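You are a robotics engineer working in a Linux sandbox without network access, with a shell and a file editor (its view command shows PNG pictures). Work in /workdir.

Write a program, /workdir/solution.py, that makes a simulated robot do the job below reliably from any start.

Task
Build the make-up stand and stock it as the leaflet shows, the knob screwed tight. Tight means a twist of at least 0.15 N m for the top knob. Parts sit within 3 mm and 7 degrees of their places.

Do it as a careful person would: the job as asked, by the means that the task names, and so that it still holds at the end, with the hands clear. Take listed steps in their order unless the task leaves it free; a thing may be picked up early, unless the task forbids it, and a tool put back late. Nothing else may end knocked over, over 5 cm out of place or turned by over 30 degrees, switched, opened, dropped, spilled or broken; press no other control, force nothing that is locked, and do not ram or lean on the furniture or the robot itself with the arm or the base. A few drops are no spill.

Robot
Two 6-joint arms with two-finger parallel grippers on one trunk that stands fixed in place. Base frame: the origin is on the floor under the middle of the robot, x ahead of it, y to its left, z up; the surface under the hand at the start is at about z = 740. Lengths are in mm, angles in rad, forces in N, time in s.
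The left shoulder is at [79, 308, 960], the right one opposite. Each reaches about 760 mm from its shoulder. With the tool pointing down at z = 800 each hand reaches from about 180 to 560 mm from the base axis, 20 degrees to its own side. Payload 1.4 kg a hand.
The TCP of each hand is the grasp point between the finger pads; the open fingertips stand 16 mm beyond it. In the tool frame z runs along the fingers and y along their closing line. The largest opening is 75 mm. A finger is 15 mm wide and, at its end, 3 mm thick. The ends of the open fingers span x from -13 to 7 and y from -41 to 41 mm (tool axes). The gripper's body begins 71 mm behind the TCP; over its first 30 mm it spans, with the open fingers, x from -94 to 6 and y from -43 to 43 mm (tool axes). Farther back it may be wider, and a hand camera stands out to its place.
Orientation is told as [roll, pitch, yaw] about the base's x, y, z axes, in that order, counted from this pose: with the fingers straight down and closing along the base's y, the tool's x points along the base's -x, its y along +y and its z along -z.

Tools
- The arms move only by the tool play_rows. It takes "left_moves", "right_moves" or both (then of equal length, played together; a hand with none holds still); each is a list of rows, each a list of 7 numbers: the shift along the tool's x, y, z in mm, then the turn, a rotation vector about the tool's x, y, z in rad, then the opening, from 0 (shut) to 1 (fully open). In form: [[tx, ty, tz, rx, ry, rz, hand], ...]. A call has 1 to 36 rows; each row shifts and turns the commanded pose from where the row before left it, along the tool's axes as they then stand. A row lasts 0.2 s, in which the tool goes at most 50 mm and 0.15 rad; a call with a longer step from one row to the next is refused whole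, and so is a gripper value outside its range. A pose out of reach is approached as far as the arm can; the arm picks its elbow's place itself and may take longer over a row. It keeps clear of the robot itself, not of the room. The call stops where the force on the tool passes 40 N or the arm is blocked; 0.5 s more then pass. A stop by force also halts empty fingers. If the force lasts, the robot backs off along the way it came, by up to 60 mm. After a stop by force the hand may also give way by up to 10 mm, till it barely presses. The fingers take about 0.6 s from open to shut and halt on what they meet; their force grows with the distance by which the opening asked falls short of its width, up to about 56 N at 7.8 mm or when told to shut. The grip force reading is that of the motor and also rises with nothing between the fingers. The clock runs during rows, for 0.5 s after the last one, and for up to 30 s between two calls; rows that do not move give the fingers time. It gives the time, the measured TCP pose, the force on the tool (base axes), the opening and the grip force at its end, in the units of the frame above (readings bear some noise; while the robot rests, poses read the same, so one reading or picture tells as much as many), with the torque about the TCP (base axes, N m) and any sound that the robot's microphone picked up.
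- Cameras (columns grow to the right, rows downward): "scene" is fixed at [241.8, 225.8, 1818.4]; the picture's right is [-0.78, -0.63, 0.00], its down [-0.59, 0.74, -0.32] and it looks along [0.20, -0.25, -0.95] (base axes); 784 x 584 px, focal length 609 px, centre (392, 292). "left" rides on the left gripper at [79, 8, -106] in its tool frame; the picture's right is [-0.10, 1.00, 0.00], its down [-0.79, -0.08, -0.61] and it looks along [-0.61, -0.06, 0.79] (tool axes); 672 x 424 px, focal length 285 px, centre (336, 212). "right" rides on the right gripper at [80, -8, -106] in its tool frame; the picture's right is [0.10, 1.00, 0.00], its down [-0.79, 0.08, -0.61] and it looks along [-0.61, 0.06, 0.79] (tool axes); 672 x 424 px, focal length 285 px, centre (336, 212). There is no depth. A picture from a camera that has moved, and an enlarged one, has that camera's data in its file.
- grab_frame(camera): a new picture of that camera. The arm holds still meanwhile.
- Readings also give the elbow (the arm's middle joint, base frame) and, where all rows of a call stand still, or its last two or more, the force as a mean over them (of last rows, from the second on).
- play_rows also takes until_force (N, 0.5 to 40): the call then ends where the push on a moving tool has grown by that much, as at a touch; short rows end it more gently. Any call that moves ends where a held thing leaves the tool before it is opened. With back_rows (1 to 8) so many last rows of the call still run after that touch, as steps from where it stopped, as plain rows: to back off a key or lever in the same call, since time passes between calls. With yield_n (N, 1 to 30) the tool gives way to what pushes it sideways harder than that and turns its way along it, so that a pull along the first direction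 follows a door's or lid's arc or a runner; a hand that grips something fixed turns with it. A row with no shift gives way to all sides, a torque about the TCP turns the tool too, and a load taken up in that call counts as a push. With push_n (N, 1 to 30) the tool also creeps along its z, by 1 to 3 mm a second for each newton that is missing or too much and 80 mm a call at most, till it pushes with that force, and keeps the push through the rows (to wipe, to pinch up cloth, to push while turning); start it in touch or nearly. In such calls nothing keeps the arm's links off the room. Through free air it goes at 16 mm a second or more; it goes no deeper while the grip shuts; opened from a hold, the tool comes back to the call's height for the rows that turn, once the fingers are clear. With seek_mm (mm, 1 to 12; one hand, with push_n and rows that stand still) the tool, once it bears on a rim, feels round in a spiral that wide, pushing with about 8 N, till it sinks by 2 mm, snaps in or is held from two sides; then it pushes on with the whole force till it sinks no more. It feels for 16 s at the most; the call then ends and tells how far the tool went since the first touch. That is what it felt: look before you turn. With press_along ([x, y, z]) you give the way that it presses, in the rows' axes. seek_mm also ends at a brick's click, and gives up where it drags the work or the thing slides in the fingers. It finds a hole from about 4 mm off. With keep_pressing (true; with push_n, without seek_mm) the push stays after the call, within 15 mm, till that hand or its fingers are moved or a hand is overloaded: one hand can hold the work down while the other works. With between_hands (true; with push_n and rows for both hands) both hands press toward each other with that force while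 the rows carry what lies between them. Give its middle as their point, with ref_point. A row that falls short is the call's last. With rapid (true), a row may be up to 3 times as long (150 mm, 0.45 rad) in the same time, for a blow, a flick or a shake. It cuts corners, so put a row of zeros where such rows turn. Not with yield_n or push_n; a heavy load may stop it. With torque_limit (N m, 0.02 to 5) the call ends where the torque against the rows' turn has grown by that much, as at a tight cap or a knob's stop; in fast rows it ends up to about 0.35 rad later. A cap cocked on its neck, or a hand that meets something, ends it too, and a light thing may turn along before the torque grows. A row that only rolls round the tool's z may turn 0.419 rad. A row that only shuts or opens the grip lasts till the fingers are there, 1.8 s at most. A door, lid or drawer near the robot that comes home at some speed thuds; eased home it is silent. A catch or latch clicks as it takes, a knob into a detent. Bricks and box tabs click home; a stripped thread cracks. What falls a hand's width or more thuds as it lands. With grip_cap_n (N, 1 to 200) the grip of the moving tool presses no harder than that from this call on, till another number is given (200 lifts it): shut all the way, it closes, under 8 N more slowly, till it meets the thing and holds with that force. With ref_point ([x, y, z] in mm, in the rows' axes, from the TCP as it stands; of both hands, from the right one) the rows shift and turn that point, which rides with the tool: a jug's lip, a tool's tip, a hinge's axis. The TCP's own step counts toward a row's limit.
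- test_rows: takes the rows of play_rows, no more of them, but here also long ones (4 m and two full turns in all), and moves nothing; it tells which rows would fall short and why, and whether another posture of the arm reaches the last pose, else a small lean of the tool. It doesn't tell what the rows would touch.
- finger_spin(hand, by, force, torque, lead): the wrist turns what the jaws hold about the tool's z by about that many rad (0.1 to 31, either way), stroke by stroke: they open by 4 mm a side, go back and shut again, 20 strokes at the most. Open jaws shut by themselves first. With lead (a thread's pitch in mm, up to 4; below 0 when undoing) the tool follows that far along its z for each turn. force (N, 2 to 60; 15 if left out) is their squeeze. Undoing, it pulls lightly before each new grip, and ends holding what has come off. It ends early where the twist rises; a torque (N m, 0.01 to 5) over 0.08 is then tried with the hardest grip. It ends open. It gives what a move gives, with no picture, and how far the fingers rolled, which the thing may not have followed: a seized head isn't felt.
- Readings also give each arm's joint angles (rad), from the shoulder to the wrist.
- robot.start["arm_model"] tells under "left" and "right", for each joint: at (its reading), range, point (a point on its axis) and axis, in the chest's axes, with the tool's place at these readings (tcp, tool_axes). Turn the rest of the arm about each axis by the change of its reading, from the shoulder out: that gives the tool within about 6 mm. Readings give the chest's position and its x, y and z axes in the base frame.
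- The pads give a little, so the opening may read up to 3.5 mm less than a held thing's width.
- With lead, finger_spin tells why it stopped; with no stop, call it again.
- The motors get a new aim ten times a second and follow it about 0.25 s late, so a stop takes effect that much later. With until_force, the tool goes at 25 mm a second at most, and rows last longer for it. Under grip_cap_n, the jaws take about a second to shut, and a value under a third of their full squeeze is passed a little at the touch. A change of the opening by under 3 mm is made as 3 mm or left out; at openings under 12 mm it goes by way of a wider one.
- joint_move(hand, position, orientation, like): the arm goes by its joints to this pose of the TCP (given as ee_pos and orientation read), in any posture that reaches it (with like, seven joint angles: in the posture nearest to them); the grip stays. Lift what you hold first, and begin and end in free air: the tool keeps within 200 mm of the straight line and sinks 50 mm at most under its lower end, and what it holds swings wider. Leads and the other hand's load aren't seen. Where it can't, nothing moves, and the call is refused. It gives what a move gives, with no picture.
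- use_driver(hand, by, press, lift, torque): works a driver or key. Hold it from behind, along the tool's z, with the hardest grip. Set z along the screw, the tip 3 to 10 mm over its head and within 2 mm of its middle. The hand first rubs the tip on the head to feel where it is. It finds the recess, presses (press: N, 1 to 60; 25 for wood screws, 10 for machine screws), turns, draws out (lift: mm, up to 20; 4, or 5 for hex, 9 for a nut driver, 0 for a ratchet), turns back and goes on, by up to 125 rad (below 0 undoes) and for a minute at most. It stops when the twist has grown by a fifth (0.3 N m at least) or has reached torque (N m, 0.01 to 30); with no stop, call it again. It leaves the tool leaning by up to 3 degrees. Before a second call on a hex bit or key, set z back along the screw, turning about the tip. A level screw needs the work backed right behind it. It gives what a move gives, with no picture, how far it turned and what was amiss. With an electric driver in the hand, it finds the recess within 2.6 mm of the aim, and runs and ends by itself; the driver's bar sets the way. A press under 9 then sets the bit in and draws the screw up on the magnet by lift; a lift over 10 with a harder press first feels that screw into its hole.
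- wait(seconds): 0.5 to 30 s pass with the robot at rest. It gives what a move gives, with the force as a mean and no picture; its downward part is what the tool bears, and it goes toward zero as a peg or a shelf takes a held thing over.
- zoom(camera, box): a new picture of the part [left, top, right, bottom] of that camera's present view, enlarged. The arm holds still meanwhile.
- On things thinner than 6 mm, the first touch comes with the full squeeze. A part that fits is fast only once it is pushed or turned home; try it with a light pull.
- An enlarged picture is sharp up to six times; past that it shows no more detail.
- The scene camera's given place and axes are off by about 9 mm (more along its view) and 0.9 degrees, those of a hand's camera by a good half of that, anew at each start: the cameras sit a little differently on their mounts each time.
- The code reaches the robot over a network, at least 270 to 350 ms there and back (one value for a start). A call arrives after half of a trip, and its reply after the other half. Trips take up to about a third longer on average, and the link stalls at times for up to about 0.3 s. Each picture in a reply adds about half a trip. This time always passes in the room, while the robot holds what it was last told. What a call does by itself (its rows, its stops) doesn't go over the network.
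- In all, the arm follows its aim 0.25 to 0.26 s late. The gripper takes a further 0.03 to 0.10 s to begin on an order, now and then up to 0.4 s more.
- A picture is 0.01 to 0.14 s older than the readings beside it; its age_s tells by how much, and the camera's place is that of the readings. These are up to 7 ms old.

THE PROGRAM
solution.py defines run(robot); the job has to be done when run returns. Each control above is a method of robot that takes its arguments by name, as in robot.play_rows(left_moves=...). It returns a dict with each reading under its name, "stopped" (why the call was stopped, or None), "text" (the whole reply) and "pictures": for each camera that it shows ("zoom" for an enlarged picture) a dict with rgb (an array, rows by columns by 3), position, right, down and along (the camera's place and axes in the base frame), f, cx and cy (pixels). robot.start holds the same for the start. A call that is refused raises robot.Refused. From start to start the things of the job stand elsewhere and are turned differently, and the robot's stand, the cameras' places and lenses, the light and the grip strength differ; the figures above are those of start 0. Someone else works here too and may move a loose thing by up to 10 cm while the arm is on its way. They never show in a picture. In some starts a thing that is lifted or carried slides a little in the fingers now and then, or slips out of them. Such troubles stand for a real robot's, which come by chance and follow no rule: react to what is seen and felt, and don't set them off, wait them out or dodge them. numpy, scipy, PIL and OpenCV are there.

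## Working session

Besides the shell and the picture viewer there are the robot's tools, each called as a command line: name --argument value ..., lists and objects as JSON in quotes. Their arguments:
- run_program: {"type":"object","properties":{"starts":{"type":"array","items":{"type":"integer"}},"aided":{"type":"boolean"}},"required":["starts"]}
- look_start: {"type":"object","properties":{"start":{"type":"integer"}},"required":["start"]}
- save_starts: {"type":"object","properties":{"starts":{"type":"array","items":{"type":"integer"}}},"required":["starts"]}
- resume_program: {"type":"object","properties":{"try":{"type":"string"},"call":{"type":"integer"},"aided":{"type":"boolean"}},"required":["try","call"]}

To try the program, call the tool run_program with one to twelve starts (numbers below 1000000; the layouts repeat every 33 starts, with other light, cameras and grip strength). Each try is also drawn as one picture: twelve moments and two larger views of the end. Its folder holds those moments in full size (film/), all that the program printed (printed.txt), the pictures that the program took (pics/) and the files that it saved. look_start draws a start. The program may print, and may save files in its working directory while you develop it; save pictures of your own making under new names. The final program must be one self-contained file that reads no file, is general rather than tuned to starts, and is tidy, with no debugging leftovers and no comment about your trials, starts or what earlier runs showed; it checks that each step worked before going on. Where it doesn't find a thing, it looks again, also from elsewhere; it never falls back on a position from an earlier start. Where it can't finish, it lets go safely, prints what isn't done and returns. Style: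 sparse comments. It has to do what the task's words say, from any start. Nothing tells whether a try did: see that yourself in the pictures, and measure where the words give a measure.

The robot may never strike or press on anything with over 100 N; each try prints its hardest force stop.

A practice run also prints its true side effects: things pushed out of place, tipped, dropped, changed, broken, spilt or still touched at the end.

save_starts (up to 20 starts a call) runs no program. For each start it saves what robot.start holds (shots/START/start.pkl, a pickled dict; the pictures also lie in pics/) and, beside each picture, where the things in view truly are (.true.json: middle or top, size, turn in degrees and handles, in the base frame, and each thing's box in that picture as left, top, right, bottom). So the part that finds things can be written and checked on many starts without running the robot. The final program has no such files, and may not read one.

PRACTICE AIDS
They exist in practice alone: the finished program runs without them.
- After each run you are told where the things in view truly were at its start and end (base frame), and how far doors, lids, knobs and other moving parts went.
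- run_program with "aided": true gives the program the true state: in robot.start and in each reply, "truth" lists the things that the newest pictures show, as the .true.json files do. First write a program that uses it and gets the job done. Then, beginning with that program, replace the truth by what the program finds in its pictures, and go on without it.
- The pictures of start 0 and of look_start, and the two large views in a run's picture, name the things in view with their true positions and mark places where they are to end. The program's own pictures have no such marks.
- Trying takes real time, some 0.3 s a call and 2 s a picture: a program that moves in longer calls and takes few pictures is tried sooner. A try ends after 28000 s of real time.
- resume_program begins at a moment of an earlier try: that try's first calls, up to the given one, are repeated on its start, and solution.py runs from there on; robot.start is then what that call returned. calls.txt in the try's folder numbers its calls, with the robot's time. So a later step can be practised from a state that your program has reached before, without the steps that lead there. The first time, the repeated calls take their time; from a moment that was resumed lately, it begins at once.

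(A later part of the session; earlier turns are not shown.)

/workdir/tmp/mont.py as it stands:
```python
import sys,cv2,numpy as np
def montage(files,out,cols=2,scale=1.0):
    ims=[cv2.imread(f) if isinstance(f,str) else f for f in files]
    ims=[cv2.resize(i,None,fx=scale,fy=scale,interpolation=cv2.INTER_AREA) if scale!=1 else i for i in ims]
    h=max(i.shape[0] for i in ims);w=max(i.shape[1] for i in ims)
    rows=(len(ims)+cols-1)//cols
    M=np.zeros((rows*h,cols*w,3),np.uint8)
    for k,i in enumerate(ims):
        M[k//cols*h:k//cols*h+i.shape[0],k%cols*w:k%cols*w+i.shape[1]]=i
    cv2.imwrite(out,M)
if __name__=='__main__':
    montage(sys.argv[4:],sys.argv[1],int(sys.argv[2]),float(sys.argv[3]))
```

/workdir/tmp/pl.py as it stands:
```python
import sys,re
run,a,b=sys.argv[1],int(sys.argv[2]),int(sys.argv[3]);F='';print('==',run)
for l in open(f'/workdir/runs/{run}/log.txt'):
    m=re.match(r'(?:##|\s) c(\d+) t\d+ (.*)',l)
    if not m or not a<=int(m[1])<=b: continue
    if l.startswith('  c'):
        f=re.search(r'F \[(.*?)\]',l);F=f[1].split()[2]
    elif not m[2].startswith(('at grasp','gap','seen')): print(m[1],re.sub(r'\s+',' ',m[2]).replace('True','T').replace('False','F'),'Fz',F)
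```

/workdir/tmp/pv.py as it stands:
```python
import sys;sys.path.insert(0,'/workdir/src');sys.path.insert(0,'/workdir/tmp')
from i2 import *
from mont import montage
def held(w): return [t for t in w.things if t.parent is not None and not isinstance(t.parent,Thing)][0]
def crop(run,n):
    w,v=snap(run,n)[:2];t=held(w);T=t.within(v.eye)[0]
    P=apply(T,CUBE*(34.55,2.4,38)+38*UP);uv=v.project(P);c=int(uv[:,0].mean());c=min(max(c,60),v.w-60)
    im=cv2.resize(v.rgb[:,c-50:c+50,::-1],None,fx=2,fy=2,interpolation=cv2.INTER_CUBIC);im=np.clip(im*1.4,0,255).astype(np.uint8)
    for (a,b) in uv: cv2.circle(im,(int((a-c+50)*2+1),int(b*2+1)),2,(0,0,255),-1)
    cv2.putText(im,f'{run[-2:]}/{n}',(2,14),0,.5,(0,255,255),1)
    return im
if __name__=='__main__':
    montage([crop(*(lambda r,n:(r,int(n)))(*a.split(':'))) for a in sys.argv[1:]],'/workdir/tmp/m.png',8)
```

```bash
cd /workdir; cat src/vis.py
```

```text
from copy import copy
from functools import cached_property, lru_cache
from itertools import permutations

import cv2
import numpy as np
from kin import *

CHANNELS = {"light": (1 / 3, 1 / 3, 1 / 3), "green": (-1, 2, -1), "red": (1.2, -1.2, 0), "gold": (0.6, 0.6, -1.2)}
NAMES = list(CHANNELS)
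CUBE = np.array([(x, y, z) for x in (-1, 1) for y in (-1, 1) for z in (-1, 1)], float)
# Ranges of brightness, red over green and green over blue.
TINTS = {"white": ((1.15, 9), (-0.1, 0.1), (-0.1, 0.1)), "pink": ((0.25, 9), (0.09, 0.6), (-0.1, 0.16)),
         "red": ((0, 1.2), (0.5, 9), (-0.2, 0.18)), "navy": ((0, 0.6), (-0.25, 0.15), (-9, -0.05)),
         "gold": ((0.2, 9), (0.04, 0.45), (0.17, 9)), "green": ((0.15, 9), (-9, -0.07), (0.03, 9))}


class View:
    """One picture with its lens; T is the camera's given pose, mask marks what the robot hides."""

    def __init__(self, pic, white=None):
        self.rgb = np.asarray(pic["rgb"])
        self.h, self.w = self.rgb.shape[:2]
        self.f = float(pic["f"])
        self.c = np.array([pic["cx"], pic["cy"]], float) - 0.5
        axes = np.array([pic["right"], pic["down"], pic["along"]], float).T
        self.T = pose(Rot.from_matrix(axes).as_matrix(), pic["position"])
        self.mask = np.zeros((self.h, self.w), np.uint8)
        img = self.rgb.astype(np.float32)
        if white is None:
            px = img[::4, ::4].reshape(-1, 3)
            px = px[px.sum(1) >= np.median(px.sum(1))]
            white = np.median(px / (px.mean(1, keepdims=True) + 1), 0) + 1e-3
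        self.white = white
        self.img = img / np.float32(white)
        small = cv2.resize(self.img.mean(2), None, fx=0.125, fy=0.125, interpolation=cv2.INTER_AREA)
        self.level = cv2.resize(cv2.GaussianBlur(small, (0, 0), 2.5), (self.w, self.h)) + 10
        self.grey = np.median(small) + 1
        self.cache = {}

    def project(self, pts):
        pts = np.asarray(pts, float)
        return pts[..., :2] / np.maximum(pts[..., 2:], 1.0) * self.f + self.c

    def ray(self, uv):
        uv = np.asarray(uv, float)
        return np.concatenate([(uv - self.c) / self.f, np.ones(uv.shape[:-1] + (1,))], -1)

    def shows(self, pts, margin=3, masked=True):
        u, v = self.project(pts).T
        ok = (pts[:, 2] > 15) & (u > margin) & (v > margin) & (u < self.w - 1 - margin) & (v < self.h - 1 - margin)
        if masked:
            ok[ok] = self.mask[v[ok].round().astype(int), u[ok].round().astype(int)] == 0
        return ok

    def cover(self, pts, grow):
        """Masks the hull of these points, widened by grow mm."""
        pts = pts[pts[:, 2] > 10]
        if len(pts) > 2:
            hull = cv2.convexHull(np.clip(self.project(pts), -9000, 9000).astype(np.int32))
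            cv2.fillConvexPoly(self.mask, hull, 1)
            cv2.polylines(self.mask, [hull], True, 1, int(2 * grow * self.f / np.median(pts[:, 2])) + 3)

    def blot(self, pts, radii):
        for (u, v), z, r in zip(np.clip(self.project(pts), -9000, 9000), pts[:, 2], radii):
            if z > r + 5:
                cv2.circle(self.mask, (int(u), int(v)), int(r * self.f / z) + 1, 1, -1)

    def tinted(self, pixels, tint):
        r, g, b = np.moveaxis(pixels, -1, 0)
        mean = (r + g + b) / 3
        values = (mean / self.grey, (r - g) / (mean + 8), (g - b) / (mean + 8))
        return np.all([(lo < v) & (v < hi) for v, (lo, hi) in zip(values, TINTS[tint])], 0)

    def stains(self, tint, known):
        """Middles and areas of the patches of a colour, outside the hulls of the known sets of points."""
        blank = copy(self)
        blank.mask = self.mask.copy()
        for pts in known:
            blank.cover(pts, 2)
        found = np.uint8(self.tinted(cv2.GaussianBlur(self.img, (0, 0), 1.2), tint) & (blank.mask == 0))
        found = cv2.morphologyEx(cv2.morphologyEx(found, cv2.MORPH_OPEN, np.ones((3, 3))), cv2.MORPH_CLOSE, np.ones((11, 11)))
        _, _, stats, middles = cv2.connectedComponentsWithStats(found)
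        return zip(middles[1:], stats[1:, cv2.CC_STAT_AREA])

    def slopes(self, k, blur):
        if (k, blur) not in self.cache:
            img = cv2.GaussianBlur(self.img @ np.float32(CHANNELS[NAMES[k]]), (0, 0), blur)
            self.cache[k, blur] = cv2.merge(
                [cv2.Sobel(img, cv2.CV_32F, *d) * (blur * 2.5 / 8) / self.level for d in ((1, 0), (0, 1))])
        return self.cache[k, blur]


def sample(img, uv):
    uv = uv.astype(np.float32)
    return cv2.remap(img, uv[..., 0], uv[..., 1], cv2.INTER_LINEAR, borderMode=cv2.BORDER_CONSTANT)


def table(n, *cols):
    return np.hstack([np.broadcast_to(np.atleast_2d(c), (n, np.atleast_2d(c).shape[1])) for c in cols]).astype(float)


class Shape:
    """Solids, and edges across which a colour channel falls (sign 1), rises (-1) or just changes (0)."""

    def __init__(self, channel="light", sign=1, period=None, soft=0.0):
        self.tubes, self.boxes, self.flanks = [], [], []
        self.marks, self.corners = np.zeros((0, 11)), np.zeros((0, 15))
        self.period, self.soft, self.rough, self.patches = period, soft, None, []
        self.ink(channel, sign)

    def ink(self, channel, sign=1):
        self.pen = (NAMES.index(channel), sign)

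    def edge(self, pts, along, out, face, fillet):
        """With a second face, the edge counts only where it forms the outline."""
        if face is None:
            self.marks = np.vstack([self.marks, table(len(pts), pts, along, out, self.pen)])
        else:
            self.corners = np.vstack([self.corners, table(len(pts), pts, along, out, self.pen, face, fillet)])

    def circle(self, r, z, out=1, face=None, fillet=0.0, at=(0, 0), n=None):
        n = n or int(np.clip(r * 1.5, 24, 90))
        a = (np.arange(n) + 0.5) * 2 * np.pi / n
        u = np.c_[np.cos(a), np.sin(a), 0 * a]
        self.edge(u * r + (*at, z), np.cross(UP, u), u * out if np.isscalar(out) else out + 1e-3 * u,
                  face and face * UP, fillet)

    def line(self, a, b, out, n=5, face=None, fillet=0.0):
        a, b = np.asarray(a, float), np.asarray(b, float)
        t = np.linspace(0.12, 0.88, n)[:, None]
        self.edge(a + t * (b - a), (b - a) / norm(b - a), out, face, fillet)

    def square(self, half, z, out=1):
        for k in range(4):
            R = rz(k * np.pi / 2)
            self.line(R @ (half, -half, z), R @ (half, half, z), R[:, 0] * out, 7)

    def tube(self, r, z0, z1, bore=0.0, at=(0, 0)):
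        self.tubes.append((*at, z0, z1, r, bore))

    def cup(self, r, z, bore, at=(0, 0)):
        self.tube(r, 0, z, bore, at)
        self.circle(r, z, at=at)
        self.circle(bore, z, -1, at=at)

    def drum(self, r, z0, z1, foot=None, head=None, n=10):
        """A round solid with its flanks, and the outline of each end for which a fillet is given."""
        self.tube(r, z0, z1)
        self.flanks.append((z0 + 0.12 * (z1 - z0), z1 - 0.12 * (z1 - z0), r, self.pen, n))
        for z, face, fillet in ((z0, -1, foot), (z1, 1, head)):
            if fillet is not None:
                self.circle(r, z, face=face, fillet=fillet, n=max(28, int(r * 1.5)))

    def box(self, middle, half, R=None):
        self.boxes.append((pose(R, middle), np.asarray(half, float)))

    def block(self, middle, half, fillet=0.0, gap=5.0, foot=True):
        """A box with its outline."""
        self.box(middle, half)
        E = np.eye(3)
        for i, j, k in ((0, 1, 2), (1, 2, 0), (2, 0, 1)):
            for a, b in ((1, 1), (1, -1), (-1, 1), (-1, -1)):
                p = middle + a * half[j] * E[j] + b * half[k] * E[k]
                if foot or p[2] >= middle[2]:
                    self.line(p - half[i] * E[i], p + half[i] * E[i], a * E[j], max(3, int(2 * half[i] / gap + 0.3)),
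                              b * E[k], fillet)

    def patch(self, tint, r, z0, z1=None):
        """Colour of a round side from z0 to z1, or of a level top at z0."""
        u = rz(np.arange(16) * np.pi / 8)[:, :, 0]
        if z1 is None:
            self.patches.append((tint, np.vstack([u * r, u * r / 2]) + z0 * UP, np.tile(UP, (32, 1))))
        else:
            self.patches.append((tint, np.vstack([u * r + z * UP for z in np.linspace(z0, z1, 4)]), np.tile(u, (4, 1))))

    @cached_property
    def bounds(self):
        """Radius and height of an upright cylinder that holds the solids."""
        rims = [(np.hypot(x, y) + r, z1) for x, y, _, z1, r, _ in self.tubes]
        for T, half in self.boxes:
            rims += [(np.hypot(x, y), z) for x, y, z in apply(T, CUBE * half)]
        return np.max(rims, 0)

    @cached_property
    def points(self):
        return np.vstack([self.marks[:, :3], self.corners[:, :3]])

    @cached_property
    def skin(self):
        pts = self.points[np.linspace(0, len(self.points) - 1, 50).astype(int)]
        return np.vstack([pts, pts * (1, 1, 0)])

    def outline(self, eye):
        """Rows of point, direction, outward, channel and sign as seen from eye, and which of them exist."""
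        C = self.corners
        a, b, fillet = C[:, 6:9], C[:, 11:14], C[:, 14:]
        n = np.cross(C[:, 3:6], eye - C[:, :3] + fillet * (a + b))
        n *= np.sign((n * (a + b)).sum(1, keepdims=True)) / (norm(n)[:, None] + 1e-9)
        rows = [self.marks, np.c_[C[:, :3] + fillet * (n - a - b), C[:, 3:6], n, C[:, 9:11]]]
        for z0, z1, r, pen, count in self.flanks:
            for side in (-1, 1):
                turn = np.arctan2(eye[1], eye[0]) + side * np.arccos(min(r / (np.hypot(*eye[:2]) + 1e-9), 1.0))
                u = rz(turn)[:, 0]
                rows.append(table(count, u * r + np.linspace(z0, z1, count)[:, None] * UP, UP, u, pen))
        E = np.vstack(rows)
        real = np.ones(len(E), bool)
        real[len(self.marks):][:len(C)] = np.minimum((n * a).sum(1), (n * b).sum(1)) > 0
        return E, real

    def hides(self, pts, eye, grow=0.0):
        d = eye - pts
        length = norm(d)
        d = d / length[:, None]
        d = np.where(np.abs(d) < 1e-9, 1e-9, d)
        hit = np.zeros(len(pts), bool)
        for T, half in self.boxes:
            p, v = (pts - T[:3, 3]) @ T[:3, :3], d @ T[:3, :3] + 1e-12
            a, b = (-half - grow - p) / v, (half + grow - p) / v
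            hit |= np.minimum(np.maximum(a, b).min(1), length) - np.maximum(np.minimum(a, b).max(1), 0) > 0.4
        flat = d[:, 0] ** 2 + d[:, 1] ** 2
        for x, y, z0, z1, r, bore in self.tubes:
            p = pts[:, :2] - (x, y)
            mid = -(p * d[:, :2]).sum(1) / flat
            miss = (p * p).sum(1) - mid ** 2 * flat
            a, b = (z0 - grow - pts[:, 2]) / d[:, 2], (z1 + grow - pts[:, 2]) / d[:, 2]
            lo, hi = np.maximum(np.minimum(a, b), 0), np.minimum(np.maximum(a, b), length)

            def chord(radius):
                w = np.sqrt(np.maximum(radius ** 2 - miss, 0) / flat)
                return np.maximum(np.minimum(hi, mid + w) - np.maximum(lo, mid - w), 0)

            hit |= chord(r + grow - 0.15) - (chord(bore - grow) if bore else 0) > 0.4
        return hit

    def distance(self, pts):
        """Signed distance from the solids."""
        best = np.full(len(pts), np.inf)
        gaps = [np.abs((pts - T[:3, 3]) @ T[:3, :3]) - half for T, half in self.boxes]
        for x, y, z0, z1, r, bore in self.tubes:
            rho = np.hypot(pts[:, 0] - x, pts[:, 1] - y)
            gaps.append(np.c_[np.maximum(rho - r, bore - rho if bore else -r), np.maximum(z0 - pts[:, 2], pts[:, 2] - z1)])
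        for g in gaps:
            best = np.minimum(best, norm(np.maximum(g, 0)) + np.minimum(g.max(1), 0))
        return best


def seen_edges(view, shape, T, screens=()):
    """Edges of a shape at T (camera axes) that nothing hides."""
    eye = inv(T)[:3, 3]
    E, real = shape.outline(eye)
    E = E[real & view.shows(apply(T, E[:, :3]))]
    E = E[~shape.hides(E[:, :3], eye, -shape.soft)]
    for other, U, grow in screens:
        if len(E):
            E = E[~other.hides(apply(inv(U) @ T, E[:, :3]), inv(U)[:3, 3], grow)]
    return E


def colour(view, shape, T, screens=()):
    """How well the picture shows the shape's colours, from 0 to 1."""
    eye, shares = inv(T)[:3, 3], []
    for tint, pts, out in shape.patches:
        P = apply(T, pts)
        ok = view.shows(P) & (((eye - pts) * out).sum(1) > 0.25 * norm(eye - pts)) & ~shape.hides(pts, eye, -1.0)
        for other, U, grow in screens:
            ok &= ~other.hides(apply(inv(U), P), inv(U)[:3, 3], grow)
        if ok.sum() >= 4:
            shares.append(view.tinted(sample(view.img, view.project(P[ok])[:, None]), tint).mean())
    return np.mean(shares) if shares else 0.5 if shape.patches else 1.0


def in_picture(view, E, T):
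    P = apply(T, E[:, :3])
    uv = view.project(P)
    along = view.project(P + 0.1 * E[:, 3:6] @ T[:3, :3].T) - uv
    out = view.project(P + 0.1 * E[:, 6:9] @ T[:3, :3].T) - uv
    n = np.c_[-along[:, 1], along[:, 0]] / (norm(along)[:, None] + 1e-9)
    return P, uv, n * np.where((n * out).sum(1) < 0, -1, 1)[:, None]


def strength(view, E, n, uv, blur):
    """How much each edge shows at the pixels uv (edges by trials), from 0 to 1."""
    out = np.zeros(uv.shape[:2], np.float32)
    for k in np.unique(E[:, 9]).astype(int):
        m = E[:, 9] == k
        g = sample(view.slopes(k, blur), uv[m])
        nx, ny, sign = (a.astype(np.float32)[:, None] for a in (n[m, 0], n[m, 1], E[m, 10]))
        fall = -(g[..., 0] * nx + g[..., 1] * ny)
        fall = np.where(sign == 0, np.abs(fall), np.maximum(fall * sign, 0))
        fall *= (fall ** 2 / (g[..., 0] ** 2 + g[..., 1] ** 2 + 1e-6)) ** 2
        out[m] = fall / (fall + 0.12)
    return out


def match(view, E, T, reach, blur):
    """For each edge the offset of the best nearby step in the picture along its normal, and its weight."""
    P, uv, n = in_picture(view, E, T)
    step = blur * 0.7
    s = np.arange(-np.ceil(reach / step) - 1, np.ceil(reach / step) + 2) * step
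    g = strength(view, E, n, uv[:, None] + n[:, None] * s[:, None], blur)
    a, b, c = g[:, :-2], g[:, 1:-1], g[:, 2:]
    peak = np.where((b >= a) & (b > c), b, 0) * np.exp(-(s[1:-1] / reach) ** 2)
    i, k = np.arange(len(E)), peak.argmax(1)
    a, b, c = a[i, k], b[i, k], c[i, k]
    off = s[1:-1][k] + step * np.clip(0.5 * (a - c) / np.minimum(a - 2 * b + c, -1e-9), -0.5, 0.5)
    return P, uv, n, off, np.where(peak[i, k] > 0.05, b, 0)


def pixel_rates(view, pts, T, n):
    """Pixels along n by which points of a shape move for each unit of its twist."""
    P = apply(T, pts)
    J = np.c_[n, -(n * P[:, :2]).sum(1) / P[:, 2]] * (view.f / P[:, 2:]) @ T[:3, :3]
    return np.c_[J, np.cross(pts, J)]


Fit = namedtuple("Fit", "T quality count info")


def fit(view, shape, T, prior, spread, screens=(), reaches=(5, 3, 2, 2)):
    """Pose of a shape (camera axes) from its edges; spread is the prior's covariance. All edges may lie a bit outward."""
    W = np.zeros((7, 7))
    W[:6, :6], W[6, 6] = np.linalg.inv(spread), (0.25 + 0.1 * view.f / T[2, 3]) ** -2
    swell = 0.0
    for reach in reaches:
        E = seen_edges(view, shape, T, screens)
        if not len(E):
            return Fit(T, 0.0, 0, np.zeros((6, 6)))
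        P, uv, n, off, w = match(view, E, T, reach, 1.0 if reach <= 4 else 1.6)
        goal = uv + n * off[:, None]
        for _ in range(3):
            r = ((goal - view.project(apply(T, E[:, :3]))) * n).sum(1) - swell
            J = np.c_[pixel_rates(view, E[:, :3], T, n), np.ones(len(E))]
            k = w / (1 + (r / (0.4 * reach)) ** 2) ** 2 / (0.4 * reach) ** 2
            H = J.T @ (J * k[:, None]) + W
            step = np.linalg.solve(H, J.T @ (k * r) + W @ np.r_[offset(T, prior), -swell])
            T, swell = nudge(T, step[:6]), swell + step[6]
    good = (np.abs(r) < 1.2 + 0.15 * view.f / P[:, 2]) & (w > 0.15)
    return Fit(T, good.mean(), len(good), (H - W)[:6, :6] - np.outer(H[6, :6], H[6, :6]) / H[6, 6])


def search(view, shape, poses, reach, screens=(), step=2.0, most=200):
    """Slides each pose over the picture by up to reach pixels; gives (score, pose), best first."""
    s = np.arange(-np.ceil(reach / step), np.ceil(reach / step) + 1) * step
    shifts = np.stack(np.meshgrid(s, s), -1).reshape(-1, 2)
    results = []
    for T in poses:
        E = seen_edges(view, shape, T, screens)
        if len(E) < 8:
            continue
        E = E[np.linspace(0, len(E) - 1, min(len(E), most)).astype(int)]
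        P, uv, n = in_picture(view, E, T)
        score = strength(view, E, n, uv[:, None] + shifts, max(1.0, 0.6 * step)).sum(0) / (len(E) + 6)
        k = score.argmax()
        centre = P.mean(0)
        moved = T.copy()
        moved[:3, 3] += view.ray(view.project(centre) + shifts[k]) * centre[2] - centre
        results.append((float(score[k]), moved))
    return sorted(results, key=lambda r: -r[0])


def register(view, shape, prior, spread, screens=(), grain=2.0):
    """Fits a shape after trying out the shifts, and the two other motions, that its spread allows."""
    E = seen_edges(view, shape, prior, screens)
    if len(E) < 10:
        return Fit(prior, 0.0, 0, np.zeros((6, 6)))
    values, axes = np.linalg.eigh(spread)
    L = axes * np.sqrt(np.maximum(values, 0))
    _, _, n = in_picture(view, E, prior)
    du, dv = (pixel_rates(view, E[:, :3], prior, np.tile(e, (len(E), 1))) @ L for e in np.eye(2))
    reach = 3 * max(norm(du.mean(0)), norm(dv.mean(0)))
    _, sizes, ways = np.linalg.svd((n[:, :1] * (du - du.mean(0)) + n[:, 1:] * (dv - dv.mean(0))) / np.sqrt(len(E)), False)
    counts = np.minimum((2.5 * sizes[:2] / (1.5 * grain) + 0.3).astype(int), (8, 2))
    starts = [prior]
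    if reach > 4 or counts.any():
        grid = np.stack(np.meshgrid(*(np.arange(-k, k + 1) * 2.5 / (k + 0.5) for k in counts)), -1).reshape(-1, 2)
        found = search(view, shape, nudge(prior, grid @ ways[:2] @ L.T), min(reach, 120), screens, max(grain, reach / 22))
        starts = [T for score, T in found[:3] if score > 0.85 * found[0][0]] or starts
    fits = [fit(view, shape, T, prior, spread, screens, (7, 5, 3, 2, 2) if reach > 20 else (5, 3, 2, 2)) for T in starts]
    return max(fits, key=lambda f: f.quality - 0.004 * surprise(offset(prior, f.T), spread))


def surprise(x, spread):
    return x @ np.linalg.solve(spread, x)


def scan(view, shape, camera, low, high, z, yaws=(0.0,), step=2.0, most=90):
    """Tries a shape all over a level rectangle; gives (score, pose in the world), best first."""
    V, results = inv(camera), []
    blocks = [(np.asarray(low, float), np.asarray(high, float))]
    while blocks:
        low, high = blocks.pop()
        middle = np.r_[(low + high) / 2, z]
        far = norm(middle - camera[:3, 3])
        k = (high - low).argmax()
        if high[k] - low[k] > max(0.16 * far, 30):
            blocks += [(low, np.where(np.arange(2) == k, middle[:2], high)), (np.where(np.arange(2) == k, middle[:2], low), high)]
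            continue
        pitch = max(step * far / view.f, 2.0)
        xs, ys = (np.arange(a + pitch / 2, b + pitch / 2, pitch) for a, b in zip(low, high))
        grid = np.stack(np.meshgrid(xs, ys, [z], indexing="ij"), -1).reshape(-1, 3)
        shifts = ((grid - middle) @ V[:3, :3].T).astype(np.float32)
        for yaw in yaws:
            T = V @ pose(rz(yaw), middle)
            E, real = shape.outline(inv(T)[:3, 3])
            E = E[real & (apply(T, E[:, :3])[:, 2] > 20)]
            E = E[~shape.hides(E[:, :3], inv(T)[:3, 3], -shape.soft)]
            if len(E) < 8 or not view.shows(apply(T, E[:, :3]), -60, False).any():
                continue
            E = E[np.linspace(0, len(E) - 1, min(len(E), most)).astype(int)]
            P, _, n = in_picture(view, E, T)
            uv = view.project(P[:, None] + shifts)
            clear = sample(1 - view.mask, uv)
            score = (strength(view, E, n, uv, min(round(0.6 * pitch * view.f / far, 0), 3.0)) * clear).sum(0) / (0.7 * clear.sum(0) + 0.3 * len(E))
            score = score.reshape(len(xs), len(ys)).astype(np.float32)
            peaks = np.flatnonzero(score >= cv2.dilate(score, np.ones((7, 7), np.uint8)))
            for i in peaks[np.argsort(-score.flat[peaks])][:4]:
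                results.append((float(score.flat[i]), pose(rz(yaw), grid[i])))
    return sorted(results, key=lambda r: -r[0])
```

```bash
cd /workdir; OMP_NUM_THREADS=1 python tmp/pv.py 033_start5:33 033_start5:36 033_start5:43 033_start5:53 033_start5:104 033_start5:108 033_start5:164 033_start5:167 2>&1 | tail -5; python tmp/pl.py 033_start5 240 300 | head -80
```

```text
== 033_start5
255 MOVE panel [499.1 472.4] left lean 22 score 33 to [503.8 104.4 758. ] Fz -3.
265 look T T [ 11.1 -10.4 50.7] [-0.8 -0.8 0.2] Fz -0.9
268 look T T [-1.1 -2.3 23.5] [-0.5 0.4 -0.1] Fz 5.1
270 look T T [-0.6 -0.3 20.7] [-0.4 0.5 -0.3] Fz 0.3
272 look T T [-0.8 -0.3 11.9] [-0.5 0.5 -0.3] Fz 6.7
272 blocked Fz 6.7
273 feel [0.5 0.2] [-1.8 -0.2 11.8] Fz 9.7
274 look T T [-2.9 0.1 12. ] [-0.5 1.3 -0.1] Fz 9.7
276 look T T [-3.4 0.1 12.2] [-0.5 1.1 -0.1] Fz 6.2
276 again Fz 6.2
279 look T T [ 0.6 0.4 21.8] [-0.1 -0.3 0. ] Fz 2.
281 look T T [ 1.1 0.2 12.2] [ 0. -0.3 0. ] Fz 9.9
281 blocked Fz 9.9
282 feel [-0.6 -0.2] [ 0.2 -0.4 12.2] Fz 9.1
283 look T T [-1.9 0.2 12.6] [0. 1.3 0.2] Fz 9.1
285 look T T [-2.6 0.2 13.1] [-0.2 0.9 0. ] Fz 8.
285 again Fz 8.
288 look T T [ 1.4 0.3 22.6] [-0.2 -0.6 0.1] Fz 2.6
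290 look T T [ 1. -0. 19.4] [ 0.2 -0.5 0.2] Fz 1.
292 look T T [-0.9 0. 13.3] [0.5 0.6 0.3] Fz 10.2
292 blocked Fz 10.2
293 feel [ 0.5 -0. ] [-0.7 -0.9 13.4] Fz 8.7
294 feel [1. 1.7] [-0.5 1.7 13.7] Fz 5.7
295 feel [ 1.3 -0.7] [-0.8 -0.3 13.6] Fz 9.1
296 feel [ 1.7 -0.5] [-0.2 -0.2 13.6] Fz 8.3
297 look T T [-0.6 -0.1 13.5] [0.6 0.6 0.1] Fz 8.3
299 look T T [-1.1 0.1 13.7] [0.6 0.1 0.3] Fz 6.5
299 again Fz 6.5
```

View /workdir/tmp/m.png

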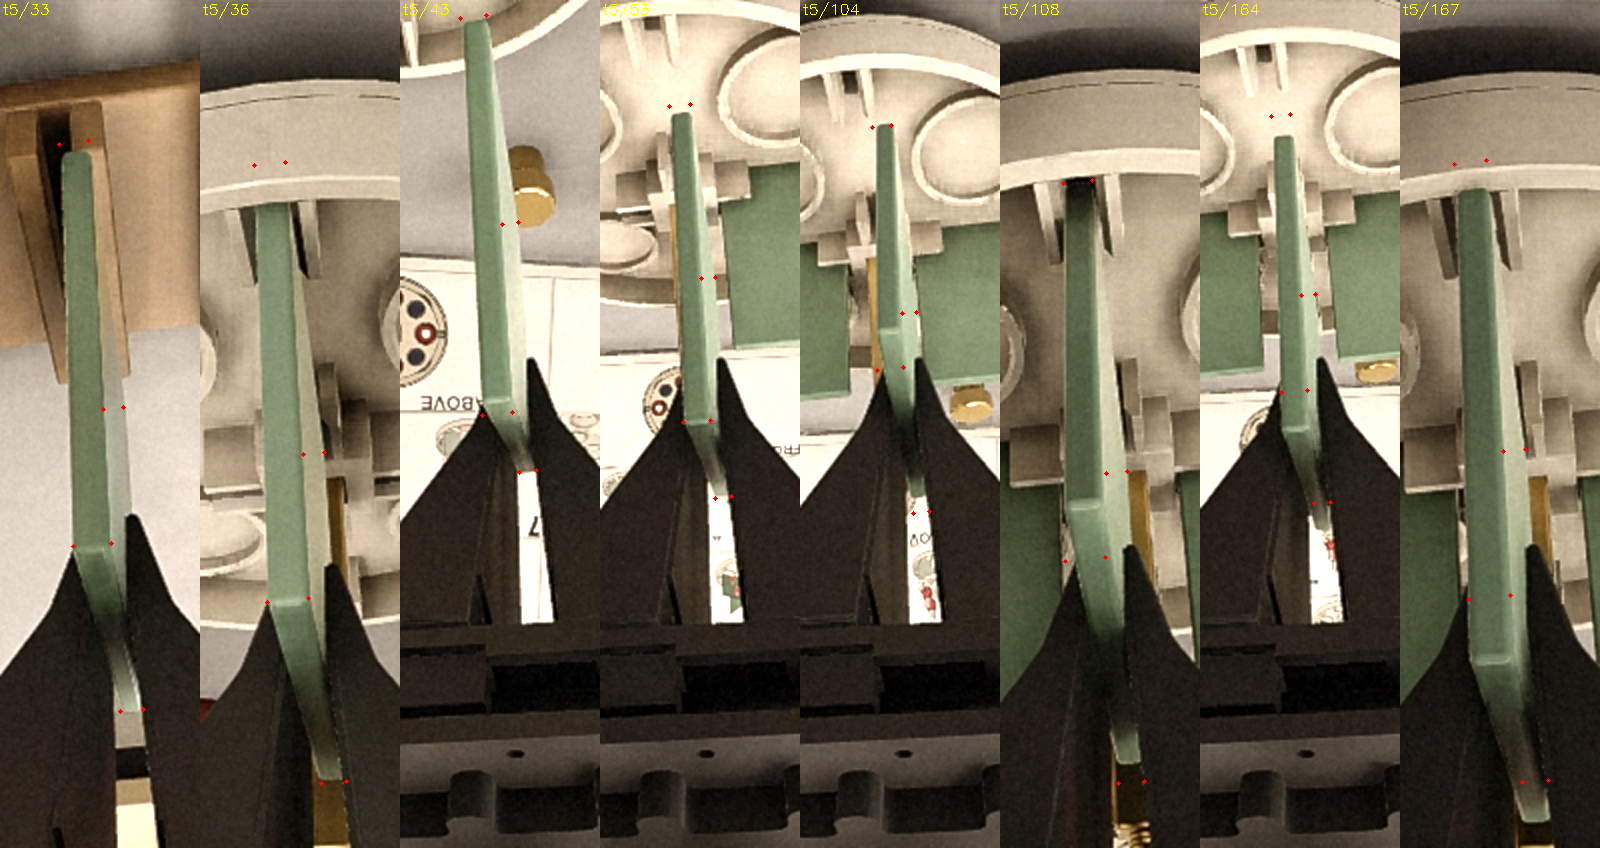

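```bash
cd /workdir; cat tmp/sm.py; python tmp/sm.py 033_start{2,3,5,7,9,10,11,17} | grep -E "==|pan|base" | cut -c1-170
```

```text
import sys,re
for run in sys.argv[1:]:
    L=open(f'/workdir/runs/{run}/log.txt').read().split('\n');cur=None;print('==',run)
    def flush():
        if cur: print(cur['h'],f"looks {cur['n']} blind {cur['b']} nostand {cur['s']} gr {cur['g']} Fz {cur['F']:.0f}",*cur['x'])
    ks=[]
    for l in L:
        m=re.match(r'## c(\d+) t(\d+) (.*)',l)
        if m:
            w=m[3]
            if w.startswith('MOVE'):
                flush();p=re.match(r'MOVE (.*) \[(.*?)\] (\w)\w+ lean (\d+) score (\S+)',w);cur=dict(h=f"c{m[1]} t{m[2]} {p[1][:5]} {p[3]}{p[4]}:{p[5]}",n=0,b=0,s=0,g=0,F=0,x=[])
            elif not cur: print(l[:150])
            elif w.startswith('look'): cur['n']+=1;cur['b']+=w.split()[1]=='False';cur['s']+=w.split()[2]=='False'
            elif w.startswith('at grasp'): cur['g']+=1
            elif w.startswith('put'): cur['x'].append(re.sub(r'\s+',' ',w))
            elif w.startswith('knob h'): cur['x'].append(w.split()[2][:-1]+('' if float(w.split()[-1])<.17 else '/'+w.split()[-3]+'/'+w.split()[-1]))
            elif w.startswith('feel'): cur['x'].append('f')
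            elif w.startswith('seen True') or w.startswith('gap'): pass
            else: cur['x'].append(w[:100])
        elif cur and l.startswith('  c'):
            f=re.search(r'F \[(.*?)\]',l);cur['F']=max(cur['F'],float(f[1].split()[2]))
            t=re.search(r'gap \S+ \S+ (.*)',l)[1].strip()
            if t: cur['x'].append('<'+l.split()[0]+' '+t[:130]+'>')
        elif l.startswith(('REFUSED','Traceback','arm.')): print(l[:200])
    flush()
== 033_start2
c59 t114 panel l34:30 looks 7 blind 0 nostand 0 gr 1 Fz 10 wedge [4.  0.2] wedge [8.  0.3] wedge [12.   0.9] wedge [16.  -0.5] put [-1.2 -0. 0.2] [-0.2 1.3 -0. ]
c89 t169 panel l28:31 looks 8 blind 0 nostand 0 gr 1 Fz 4 wedge [3.1 0.3] put [-1.6 0.4 -0.2] [ 0.3 0.8 -0.9]
c120 t217 base r42:32 looks 0 blind 0 nostand 0 gr 1 Fz 5
c135 t253 panel l22:31 looks 4 blind 4 nostand 0 gr 2 Fz 5 wedge [ 4.  -0.2] put [1.1 0.4 0.8] [ 0.2 -0.5 0.1]
c158 t299 panel l22:32 looks 4 blind 3 nostand 0 gr 1 Fz 6 wedge [ 2.3 -0.2] put [ 1.8 -0.2 -0.1] [-0.2 0.1 -0.3]
c244 t456 base l42:31 looks 0 blind 0 nostand 0 gr 2 Fz 12
== 033_start3
c65 t115 panel l34:29 looks 7 blind 0 nostand 0 gr 1 Fz 8 wedge [4.  0.2] wedge [8.  0.4] wedge [12.   1.4] wedge [16.   0.1] put [-2.5 -0.4 0.4] [-0.1 0.6 0.2]
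c94 t164 panel l28:32 looks 4 blind 0 nostand 0 gr 2 Fz 4 wedge [ 2.6 -0.1] put [-2.2 1.2 -0.2] [ 0.3 1.6 -0.2]
c118 t207 base l42:29 looks 0 blind 0 nostand 0 gr 3 Fz 3
c135 t244 panel l28:30 looks 4 blind 0 nostand 0 gr 2 Fz 5 wedge [ 3.3 -0. ] put [-2.4 0.7 -0.2] [ 0.2 0.9 -0.4]
c158 t286 panel l33:37 looks 13 blind 0 nostand 2 gr 2 Fz 12 blocked f f f f again blocked f f f f again put [ 0. -0.7 0.2] [ 0.3 -0.3 0.3]
c207 t367 base l42:29 looks 0 blind 0 nostand 0 gr 2 Fz 5
c223 t402 panel l28:32 looks 4 blind 0 nostand 0 gr 1 Fz 3 wedge [3. 0.] put [-2.7 0.6 -0.4] [ 0.2 1.2 -0.4]
c286 t515 base r42:30 looks 0 blind 0 nostand 0 gr 2 Fz 3
== 033_start5
c68 t116 panel l28:30 looks 4 blind 0 nostand 0 gr 1 Fz 10 wedge [1.5 0.2] put [-2.9 0.8 -0.7] [ 0.2 1.2 -1.4]
c92 t160 panel l40:25 looks 5 blind 3 nostand 0 gr 1 Fz 8 wedge [3.5 0. ] put [-0.2 -1.1 0.3] [ 0.3 0.2 -0.5]
c116 t202 panel l34:30 looks 6 blind 0 nostand 0 gr 2 Fz 5 wedge [2.8 0.1] put [-1.1 0. 0.6] [-0.3 1. -0.5]
c144 t247 panel l33:36 looks 26 blind 0 nostand 1 gr 1 Fz 14 blocked f f f f again blocked f f f f again blocked f f f f again blocked f f f f again blocked f f f f again
c239 t400 base l42:29 looks 0 blind 0 nostand 0 gr 2 Fz 1
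c255 t438 panel l22:33 looks 50 blind 0 nostand 0 gr 1 Fz 17 blocked f again blocked f again blocked f f f f again blocked f f f f again blocked f f f f again TROUBLE it 
c417 t681 panel l28:32 looks 4 blind 0 nostand 0 gr 2 Fz 10 wedge [ 4.  -0.4] put [0.4 0.9 1.2] [ 0. 0. -0.2]
c483 t789 base l42:28 looks 0 blind 0 nostand 0 gr 2 Fz 8
c523 t859 base l42:24 looks 0 blind 0 nostand 0 gr 2 Fz 4
== 033_start7
c135 t221 panel l28:29 looks 10 blind 2 nostand 0 gr 1 Fz 4 wedge [ 3.8 -0.1] put [ 1.1 0.4 -0.5] [ 0.2 -0.4 0.2]
c170 t277 panel l0:29 looks 4 blind 0 nostand 0 gr 1 Fz 5 wedge [4.  0.2] put [-1.4 0. 0.4] [ 0.5 0.8 -0. ]
c193 t316 panel l15:32 looks 4 blind 0 nostand 0 gr 1 Fz 4 wedge [ 4.  -0.2] put [-1.6 -0.1 -0.1] [-0.2 1. 0.5]
c215 t353 panel l25:37 looks 6 blind 0 nostand 0 gr 2 Fz 19 blocked f f put [0. 0.5 0.4] [ 0.4 -0.2 0.2]
c243 t395 panel l22:29 looks 11 blind 3 nostand 0 gr 2 Fz 7 blocked f f f wedge [ 1.3 -0.4] wedge [ 2.5 -0.5] put [ 0.2 -0.2 0.6] [ 0.4 0.1 -0. ]
c356 t589 base l42:31 looks 0 blind 0 nostand 0 gr 2 Fz 3
== 033_start9
c66 t120 panel l22:30 looks 7 blind 0 nostand 0 gr 1 Fz 11 wedge [4.  0.3] wedge [8.  0.6] wedge [12.   1.6] wedge [16.   0.5] put [-2.1 0.1 -0.1] [ 0.2 0.6 -0.2]
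c95 t168 panel l22:32 looks 4 blind 0 nostand 0 gr 1 Fz 3 wedge [ 4.  -0.2] put [-3.3 0.7 -0.8] [0.1 1.2 0.1]
c118 t206 base l42:31 looks 0 blind 0 nostand 0 gr 2 Fz 2
c133 t237 panel l28:30 looks 5 blind 4 nostand 0 gr 1 Fz 6 wedge [3.7 0.2] put [ 1. -1.4 -0. ] [-0.1 0. -0.4]
c157 t278 panel l22:31 looks 15 blind 0 nostand 0 gr 1 Fz 12 wedge [4.  0.2] wedge [8.  0.3] wedge [12.   0.9] wedge [16.  -0.8] again blocked f wedge [ 3.7 -0. ] put [-3
c267 t464 base l42:30 looks 0 blind 0 nostand 0 gr 2 Fz 5
== 033_start10
c60 t106 panel l22:31 looks 4 blind 3 nostand 0 gr 2 Fz 7 wedge [3.3 0.1] put [-0.4 0.3 0.1] [ 0.1 0.5 -0.4]
c83 t146 panel l22:32 looks 4 blind 0 nostand 0 gr 2 Fz 6 wedge [3.1 0.2] put [-2.1 0.5 0. ] [ 0. 1. -0.2]
c107 t185 panel l33:36 looks 4 blind 0 nostand 0 gr 1 Fz 3 put [ 0.2 -0.2 -0.3] [ 0.3 -0.4 0.3]
c129 t218 panel l15:32 looks 5 blind 4 nostand 0 gr 1 Fz 4 wedge [4.  0.1] put [ 1.7 -0.7 0.2] [-0.3 0.2 0. ]
c154 t262 panel l25:37 looks 6 blind 0 nostand 1 gr 1 Fz 13 blocked f put [ 0.4 -0.2 -0.2] [-0.1 -0.5 0.3]
c180 t298 panel l22:31 looks 8 blind 1 nostand 0 gr 1 Fz 10 wedge [3.2 0.3] wedge [6.4 0.1] wedge [8.7 0.8] wedge [10.6 -0.3] put [-0.8 -0. -0.2] [-0.2 0.4 -0.5]
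c276 t458 base l32:31 looks 0 blind 0 nostand 0 gr 2 Fz 7
== 033_start11
c69 t124 panel l34:27 looks 5 blind 4 nostand 0 gr 2 Fz 8 wedge [ 3.5 -0.1] put [-1. -1.2 2.3] [-0.6 0.6 0.2]
c95 t168 panel l34:28 looks 8 blind 4 nostand 0 gr 2 Fz 5 wedge [4.  0.1] wedge [ 4.4 -0.1] wedge [4.4 0.5] wedge [ 4.4 -1.3] put [ 0.7 0.2 -0. ] [ 0.7 -0.1 -0.6]
c128 t222 panel l22:31 looks 8 blind 0 nostand 0 gr 1 Fz 10 wedge [4.  0.2] wedge [8.  0.3] wedge [12.   0.8] wedge [16.  -0.8] put [-1.8 0.3 -0.5] [-0.2 0.9 0.1]
c159 t271 panel l22:32 looks 6 blind 1 nostand 0 gr 2 Fz 4 wedge [ 3.1 -0. ] put [-1.5 0. 0.3] [-0.1 0.2 -0.2]
== 033_start17
c64 t114 panel l22:30 looks 18 blind 0 nostand 0 gr 2 Fz 21 wedge [ 3.2 -0.2] wedge [ 7.2 -0.3] wedge [11.2  0.5] TROUBLE it does not go down blocked f f f f again put [-
c126 t219 panel l22:30 looks 7 blind 0 nostand 0 gr 1 Fz 8 wedge [3.5 0.3] wedge [7.3 0.5] wedge [11.2  1.4] wedge [14.8  0.3] put [-2.2 0.3 -0.4] [ 0.5 1.1 -0.4]
c155 t272 panel l15:31 looks 39 blind 0 nostand 12 gr 1 Fz 16 wedge [ 3.6 -0.2] wedge [ 7.6 -0.6] wedge [11.6 -0.2] wedge [15.6 -2. ] again blocked f f f f again blocked 
c269 t454 panel l22:31 looks 5 blind 0 nostand 0 gr 2 Fz 4 wedge [4.  0.1] put [-2.9 0.8 -0.5] [ 0.1 1.4 -0.2]
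c295 t500 base r32:31 looks 0 blind 0 nostand 0 gr 1 Fz 1
c310 t531 panel l22:31 looks 5 blind 4 nostand 0 gr 2 Fz 7 wedge [3.6 0.1] put [ 0.8 -0. 0.6] [ 0.1 -0. -0.6]
c336 t577 panel l15:32 looks 7 blind 6 nostand 0 gr 1 Fz 11 wedge [ 3.2 -0.5] wedge [ 6.1 -0.8] put [ 0.5 -0.2 1.2] [-0.1 -0. -0.1]
```

```bash
cd /workdir; for r in 033_start{2,3,5,7,9,10,11,17} 032_start{15,16,18,47}; do echo $r; grep -E "^  p[0-9]+ .*pan\*" runs/$r/log.txt | sed -E 's/^  p([0-9]+) [a-z]+ f([0-9]+).*pan\*:([0-9.]+)\/([0-9]+).*/\1:\3\/\4/' | tr '\n' ' ' | cut -c1-900; echo; done; grep -n -A22 "c135 t253 MOVE" runs/033_start2/log.txt | cut -c1-150
```

```text
033_start2
30:0.97/38 31:0.86/37 32:0.95/38 33:0.86/35 34:0.82/34 35:0.80/35 36:0.85/34 37:0.79/29 42:1.00/36 43:0.50/36 44:0.83/36 45:0.89/36 46:0.81/36 47:0.86/36 48:0.81/36 49:0.88/32 50:0.89/28 59:0.97/35 60:1.00/15 68:1.00/34 69:0.84/31 

033_start3
33:0.86/36 34:1.00/36 35:0.78/36 36:0.88/33 37:0.87/30 38:0.87/30 39:0.83/30 40:0.97/29 45:1.00/36 46:0.97/36 47:0.97/36 48:0.91/33 49:0.88/32 58:1.00/36 59:0.97/36 60:0.92/36 61:0.94/33 62:0.90/31 67:1.00/51 68:1.00/50 69:1.00/51 70:1.00/51 71:1.00/51 72:1.00/51 73:1.00/36 74:1.00/51 75:1.00/50 76:1.00/50 77:1.00/50 78:1.00/51 79:1.00/50 80:1.00/36 89:1.00/36 90:1.00/36 91:1.00/36 92:0.91/33 93:0.90/31 

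033_start5
33:0.89/36 34:0.89/37 35:0.92/37 36:0.90/31 37:0.96/28 42:1.00/40 43:0.90/40 44:0.89/19 52:0.94/36 53:0.89/36 54:0.94/36 55:0.92/36 56:1.00/36 57:0.87/31 58:0.89/28 63:1.00/50 64:1.00/50 65:1.00/50 66:1.00/50 67:1.00/36 68:1.00/50 69:1.00/50 70:1.00/50 71:1.00/50 72:1.00/36 73:1.00/36 74:1.00/50 75:1.00/50 76:1.00/36 77:1.00/50 78:1.00/50 79:1.00/50 80:1.00/48 81:1.00/50 82:1.00/50 83:1.00/50 84:1.00/36 85:1.00/50 86:1.00/50 87:1.00/50 88:1.00/36 89:1.00/36 103:0.91/35 104:0.86/35 105:0.83/35 106:0.91/35 107:0.77/35 108:0.86/35 109:0.89/35 110:0.80/35 111:0.88/32 112:0.94/34 113:0.91/34 114:0.85/34 115:0.91/34 116:0.94/34 117:0.94/34 118:0.85/34 119:0.88/34 120:0.85/34 121:0.82/34 122:0.82/34 123:0.88/34 124:0.88/34 125:0.97/34 126:0.85/34 127:0.85/34 128:0.85/34 129:0.91/34 130:0.85/34 131:0.82/34 132:0.88/34 133:0.85/34 134:0.82/34 135:0.82/34 136:0.89/35 137:0.91/35 138:0.91/35 139:0.

033_start7
68:0.97/37 69:0.97/37 70:0.94/17 71:0.93/15 72:0.94/17 73:1.00/19 74:1.00/19 75:0.95/19 76:1.00/18 77:0.94/16 83:0.97/34 84:0.97/34 85:0.89/27 86:0.88/25 87:0.85/26 92:1.00/30 93:0.90/30 94:0.97/30 95:1.00/27 96:1.00/21 101:1.00/50 102:1.00/50 103:1.00/50 104:1.00/50 105:1.00/36 106:1.00/36 107:1.00/36 112:1.00/35 113:0.91/35 114:0.90/20 115:0.88/17 116:0.94/17 117:0.80/15 118:0.90/20 120:1.00/18 121:0.94/16 122:1.00/18 123:1.00/15 

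033_start9
33:1.00/35 34:0.91/34 35:0.89/35 36:0.94/33 37:0.94/32 38:0.94/31 39:0.97/31 40:0.93/30 45:1.00/35 46:0.97/35 47:0.94/35 48:0.97/34 49:0.93/29 58:1.00/36 59:0.86/36 68:1.00/34 69:0.85/34 70:1.00/34 71:1.00/34 72:0.94/31 73:0.94/31 74:0.90/31 75:0.97/31 76:0.97/31 77:0.94/34 78:0.91/34 79:1.00/34 80:1.00/34 81:0.94/34 82:1.00/31 83:0.92/26 

033_start10
31:0.86/35 32:0.80/35 40:1.00/35 41:0.94/34 42:0.91/34 43:0.86/29 44:0.86/29 49:1.00/21 50:1.00/48 51:1.00/49 52:0.80/49 53:0.86/36 58:1.00/33 59:0.78/32 68:1.00/48 69:1.00/48 70:1.00/48 71:1.00/48 72:1.00/34 73:1.00/34 74:1.00/34 79:0.97/35 80:0.37/35 81:0.94/35 82:0.89/35 83:0.94/31 84:0.91/33 85:0.85/33 86:0.93/30 87:0.97/29 

033_start11
34:1.00/40 35:1.00/39 44:1.00/39 45:0.90/39 49:0.95/20 50:0.89/18 51:0.78/18 57:0.97/35 58:0.97/35 59:0.91/35 60:0.94/35 61:0.91/32 62:0.84/32 63:0.94/32 64:0.91/32 65:0.83/29 70:1.00/35 71:0.40/35 72:0.94/35 73:0.94/35 74:0.97/35 75:0.94/32 76:0.97/31 

033_start17
32:0.89/35 33:0.86/35 34:1.00/35 35:0.91/35 36:0.91/35 37:0.84/32 38:0.84/32 39:0.84/32 40:0.97/29 41:0.91/34 42:0.83/35 43:0.94/35 44:1.00/35 45:1.00/35 46:0.94/35 47:0.86/35 48:0.86/35 49:0.97/35 50:0.91/35 60:1.00/35 61:0.89/35 62:0.89/35 63:0.97/30 64:0.97/30 65:0.93/29 66:0.97/29 67:0.96/27 72:1.00/30 73:0.86/29 74:0.97/30 75:0.93/27 76:0.96/27 77:0.88/26 78:0.93/28 79:0.92/25 80:0.82/28 81:0.82/28 82:0.96/25 83:0.86/28 84:0.92/25 85:0.86/28 86:0.86/28 87:0.82/28 88:0.86/28 89:0.82/28 90:0.89/28 91:0.82/28 92:0.86/28 93:0.82/28 94:0.96/25 95:0.92/25 96:1.00/25 97:0.96/25 98:0.96/25 99:0.86/28 100:0.85/27 101:0.96/24 102:0.96/25 103:0.96/25 104:0.96/25 105:0.96/25 106:0.96/25 107:0.74/27 108:0.94/31 109:0.97/31 110:0.97/31 111:0.87/31 121:0.97/30 122:1.00/30 123:0.90/30 124:0.90/30 125:0.89/27 126:0.90/21 135:0.94/35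 136:0.88/32 145:1.00/32 146:0.75/32 

032_start15
31:1.00/36 32:0.97/37 33:1.00/37 34:1.00/32 39:0.95/39 40:0.90/39 48:1.00/32 49:0.94/32 65:1.00/50 66:0.96/50 67:1.00/50 68:0.98/50 69:1.00/36 70:1.00/50 71:1.00/50 72:1.00/50 73:1.00/50 74:1.00/50 75:1.00/36 80:1.00/35 81:0.89/35 82:0.97/35 83:1.00/36 84:0.97/31 

032_start16
37:0.92/37 38:1.00/37 39:0.95/37 40:0.89/37 41:0.85/33 46:1.00/31 47:0.90/31 48:0.94/18 54:1.00/33 55:0.94/33 65:1.00/33 66:0.88/32 

032_start18
35:1.00/37 36:0.92/37 37:0.89/19 38:0.33/15 43:0.60/15 44:0.59/17 51:0.86/37 52:1.00/37 53:0.95/37 54:0.92/37 55:0.97/37 56:0.95/37 57:0.91/34 58:0.85/33 59:0.96/28 64:1.00/36 65:0.97/35 66:0.92/36 67:0.89/36 68:0.88/32 73:1.00/50 74:1.00/50 75:1.00/50 76:1.00/50 77:1.00/50 78:1.00/50 79:1.00/50 80:1.00/36 85:1.00/36 86:0.83/35 94:0.79/19 95:0.75/16 99:0.89/19 103:0.90/20 

032_start47
33:0.90/40 34:0.97/40 36:0.80/15 41:1.00/37 42:1.00/37 43:0.88/16 50:0.90/30 51:0.87/30 52:0.83/30 53:0.87/30 54:0.90/30 55:1.00/23 56:0.92/26 57:1.00/22 64:1.00/30 65:1.00/30 66:0.97/30 67:0.97/30 68:0.89/27 

190:## c135 t253 MOVE panel [551.1 274.2] left lean 22 score 31 to [500.5  60.2 757.8]
191-  c136 t260 play r n18 [ 229.5 -473.7  988.7] F [ 0.9 -0.4 -2.4] tz -0.04 gap 20.6 0.1  
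192-  c137 t266 play l n27 [560.7 288.6 864.5] F [-10.2  -1.   -0.9] tz 0.05 gap 19.1 0.1  
193-  p57 left f285 lar:0.76/184/s5/d3.4 rac:0.96/230/s5/d1.9 pan:1.00/64/s1/d0.7 pan:1.00/50/s0/d0.1 pan:0.97/36/s1/d0.7 pan:0.63/46/s0/d0.3 jar:0.84
194-## c138 t266 seen True [ 1.  -1.6 -0.4]
195-  c139 t268 play l n4 [562.7 282.5 841.1] F [4.3 0.7 1.4] tz 0.03 gap 19.1 0.1  
196-  p58 left f461 pan:0.95/64/s1/d1.4
197-  c141 t271 play l n5 [565.9 268.  816.7] F [0.5 0.6 1.8] tz -0.01 gap 19.1 0.0  
198-## c141 t271 at grasp [-1.5  2.  -0.2] [ 0.  -0.1  1. ]
199-  c142 t273 play l n6 [563.6 269.  815.6] F [0.8 0.5 1.9] tz -0.05 gap 19.1 0.0  
200-## c142 t273 at grasp [ 0.  -0.2  0.3] [-0.  -0.1  0.2]
201-  c143 t274 play l n1 [563.7 268.8 815.4] F [-4.6  0.   1.5] tz -0.02 gap 4.1 55.9  
202-## c143 t274 gap 4.1 of 5
203-  c144 t276 play l n6 [559.7 268.5 835.2] F [ 1.1  0.1 -3.3] tz 0.01 gap 4.1 56.0  
204-  p59 left f394 pan*:0.97/35/s0/d0.5
205-  c146 t284 play l n22 [520.6  44.8 862.5] F [ 5.4 -2.9 -0.8] tz -0.06 gap 4.1 56.3  
206-  p60 left f285 lar:0.93/226/s1/d0.9 rac:0.98/94/s10/d2.8 bas:0.92/78/s2/d0.3 kno:1.00/50/s4/d2.3 pan*:1.00/15/s0/d0.1 pan:1.00/23/s0/d0.3 pan:1.0
207-## c147 t284 look False True [ 2.3 -6.4 32.8] [ 0.  1. -1.]
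208-  c148 t286 play l n6 [516.9  49.7 851.7] F [ 9.2 -5.3  0. ] tz -0.02 gap 4.1 55.8  
209-  p61 left f446 lar:0.92/208/s2/d0.9 bas:0.95/76/s1/d0.2
210-## c149 t286 look False True [ 0.  -1.2 21.4] [ 0.  -0.   0.1]
211-  c150 t289 play l n6 [515.8  51.5 840.3] F [ 4.4 -2.   1.1] tz -0.04 gap 4.1 55.7  
212-  p62 left f464 lar:0.92/185/s1/d1.0 bas:0.95/63/s1/d0.3
```

```bash
cd /workdir; OMP_NUM_THREADS=1 python tmp/pv.py 033_start2:59 033_start2:60 033_start2:61 033_start2:62 033_start7:70 033_start7:74 033_start11:49 033_start17:136 2>&1 | tail -5; cp tmp/m.png tmp/m1.png;  OMP_NUM_THREADS=1 python tmp/pv.py 033_start9:33 033_start9:46 033_start10:41 033_start10:81 033_start17:33 033_start17:73 032_start16:39 032_start47:65 2>&1 | tail -5
```

```text
(no output)
```

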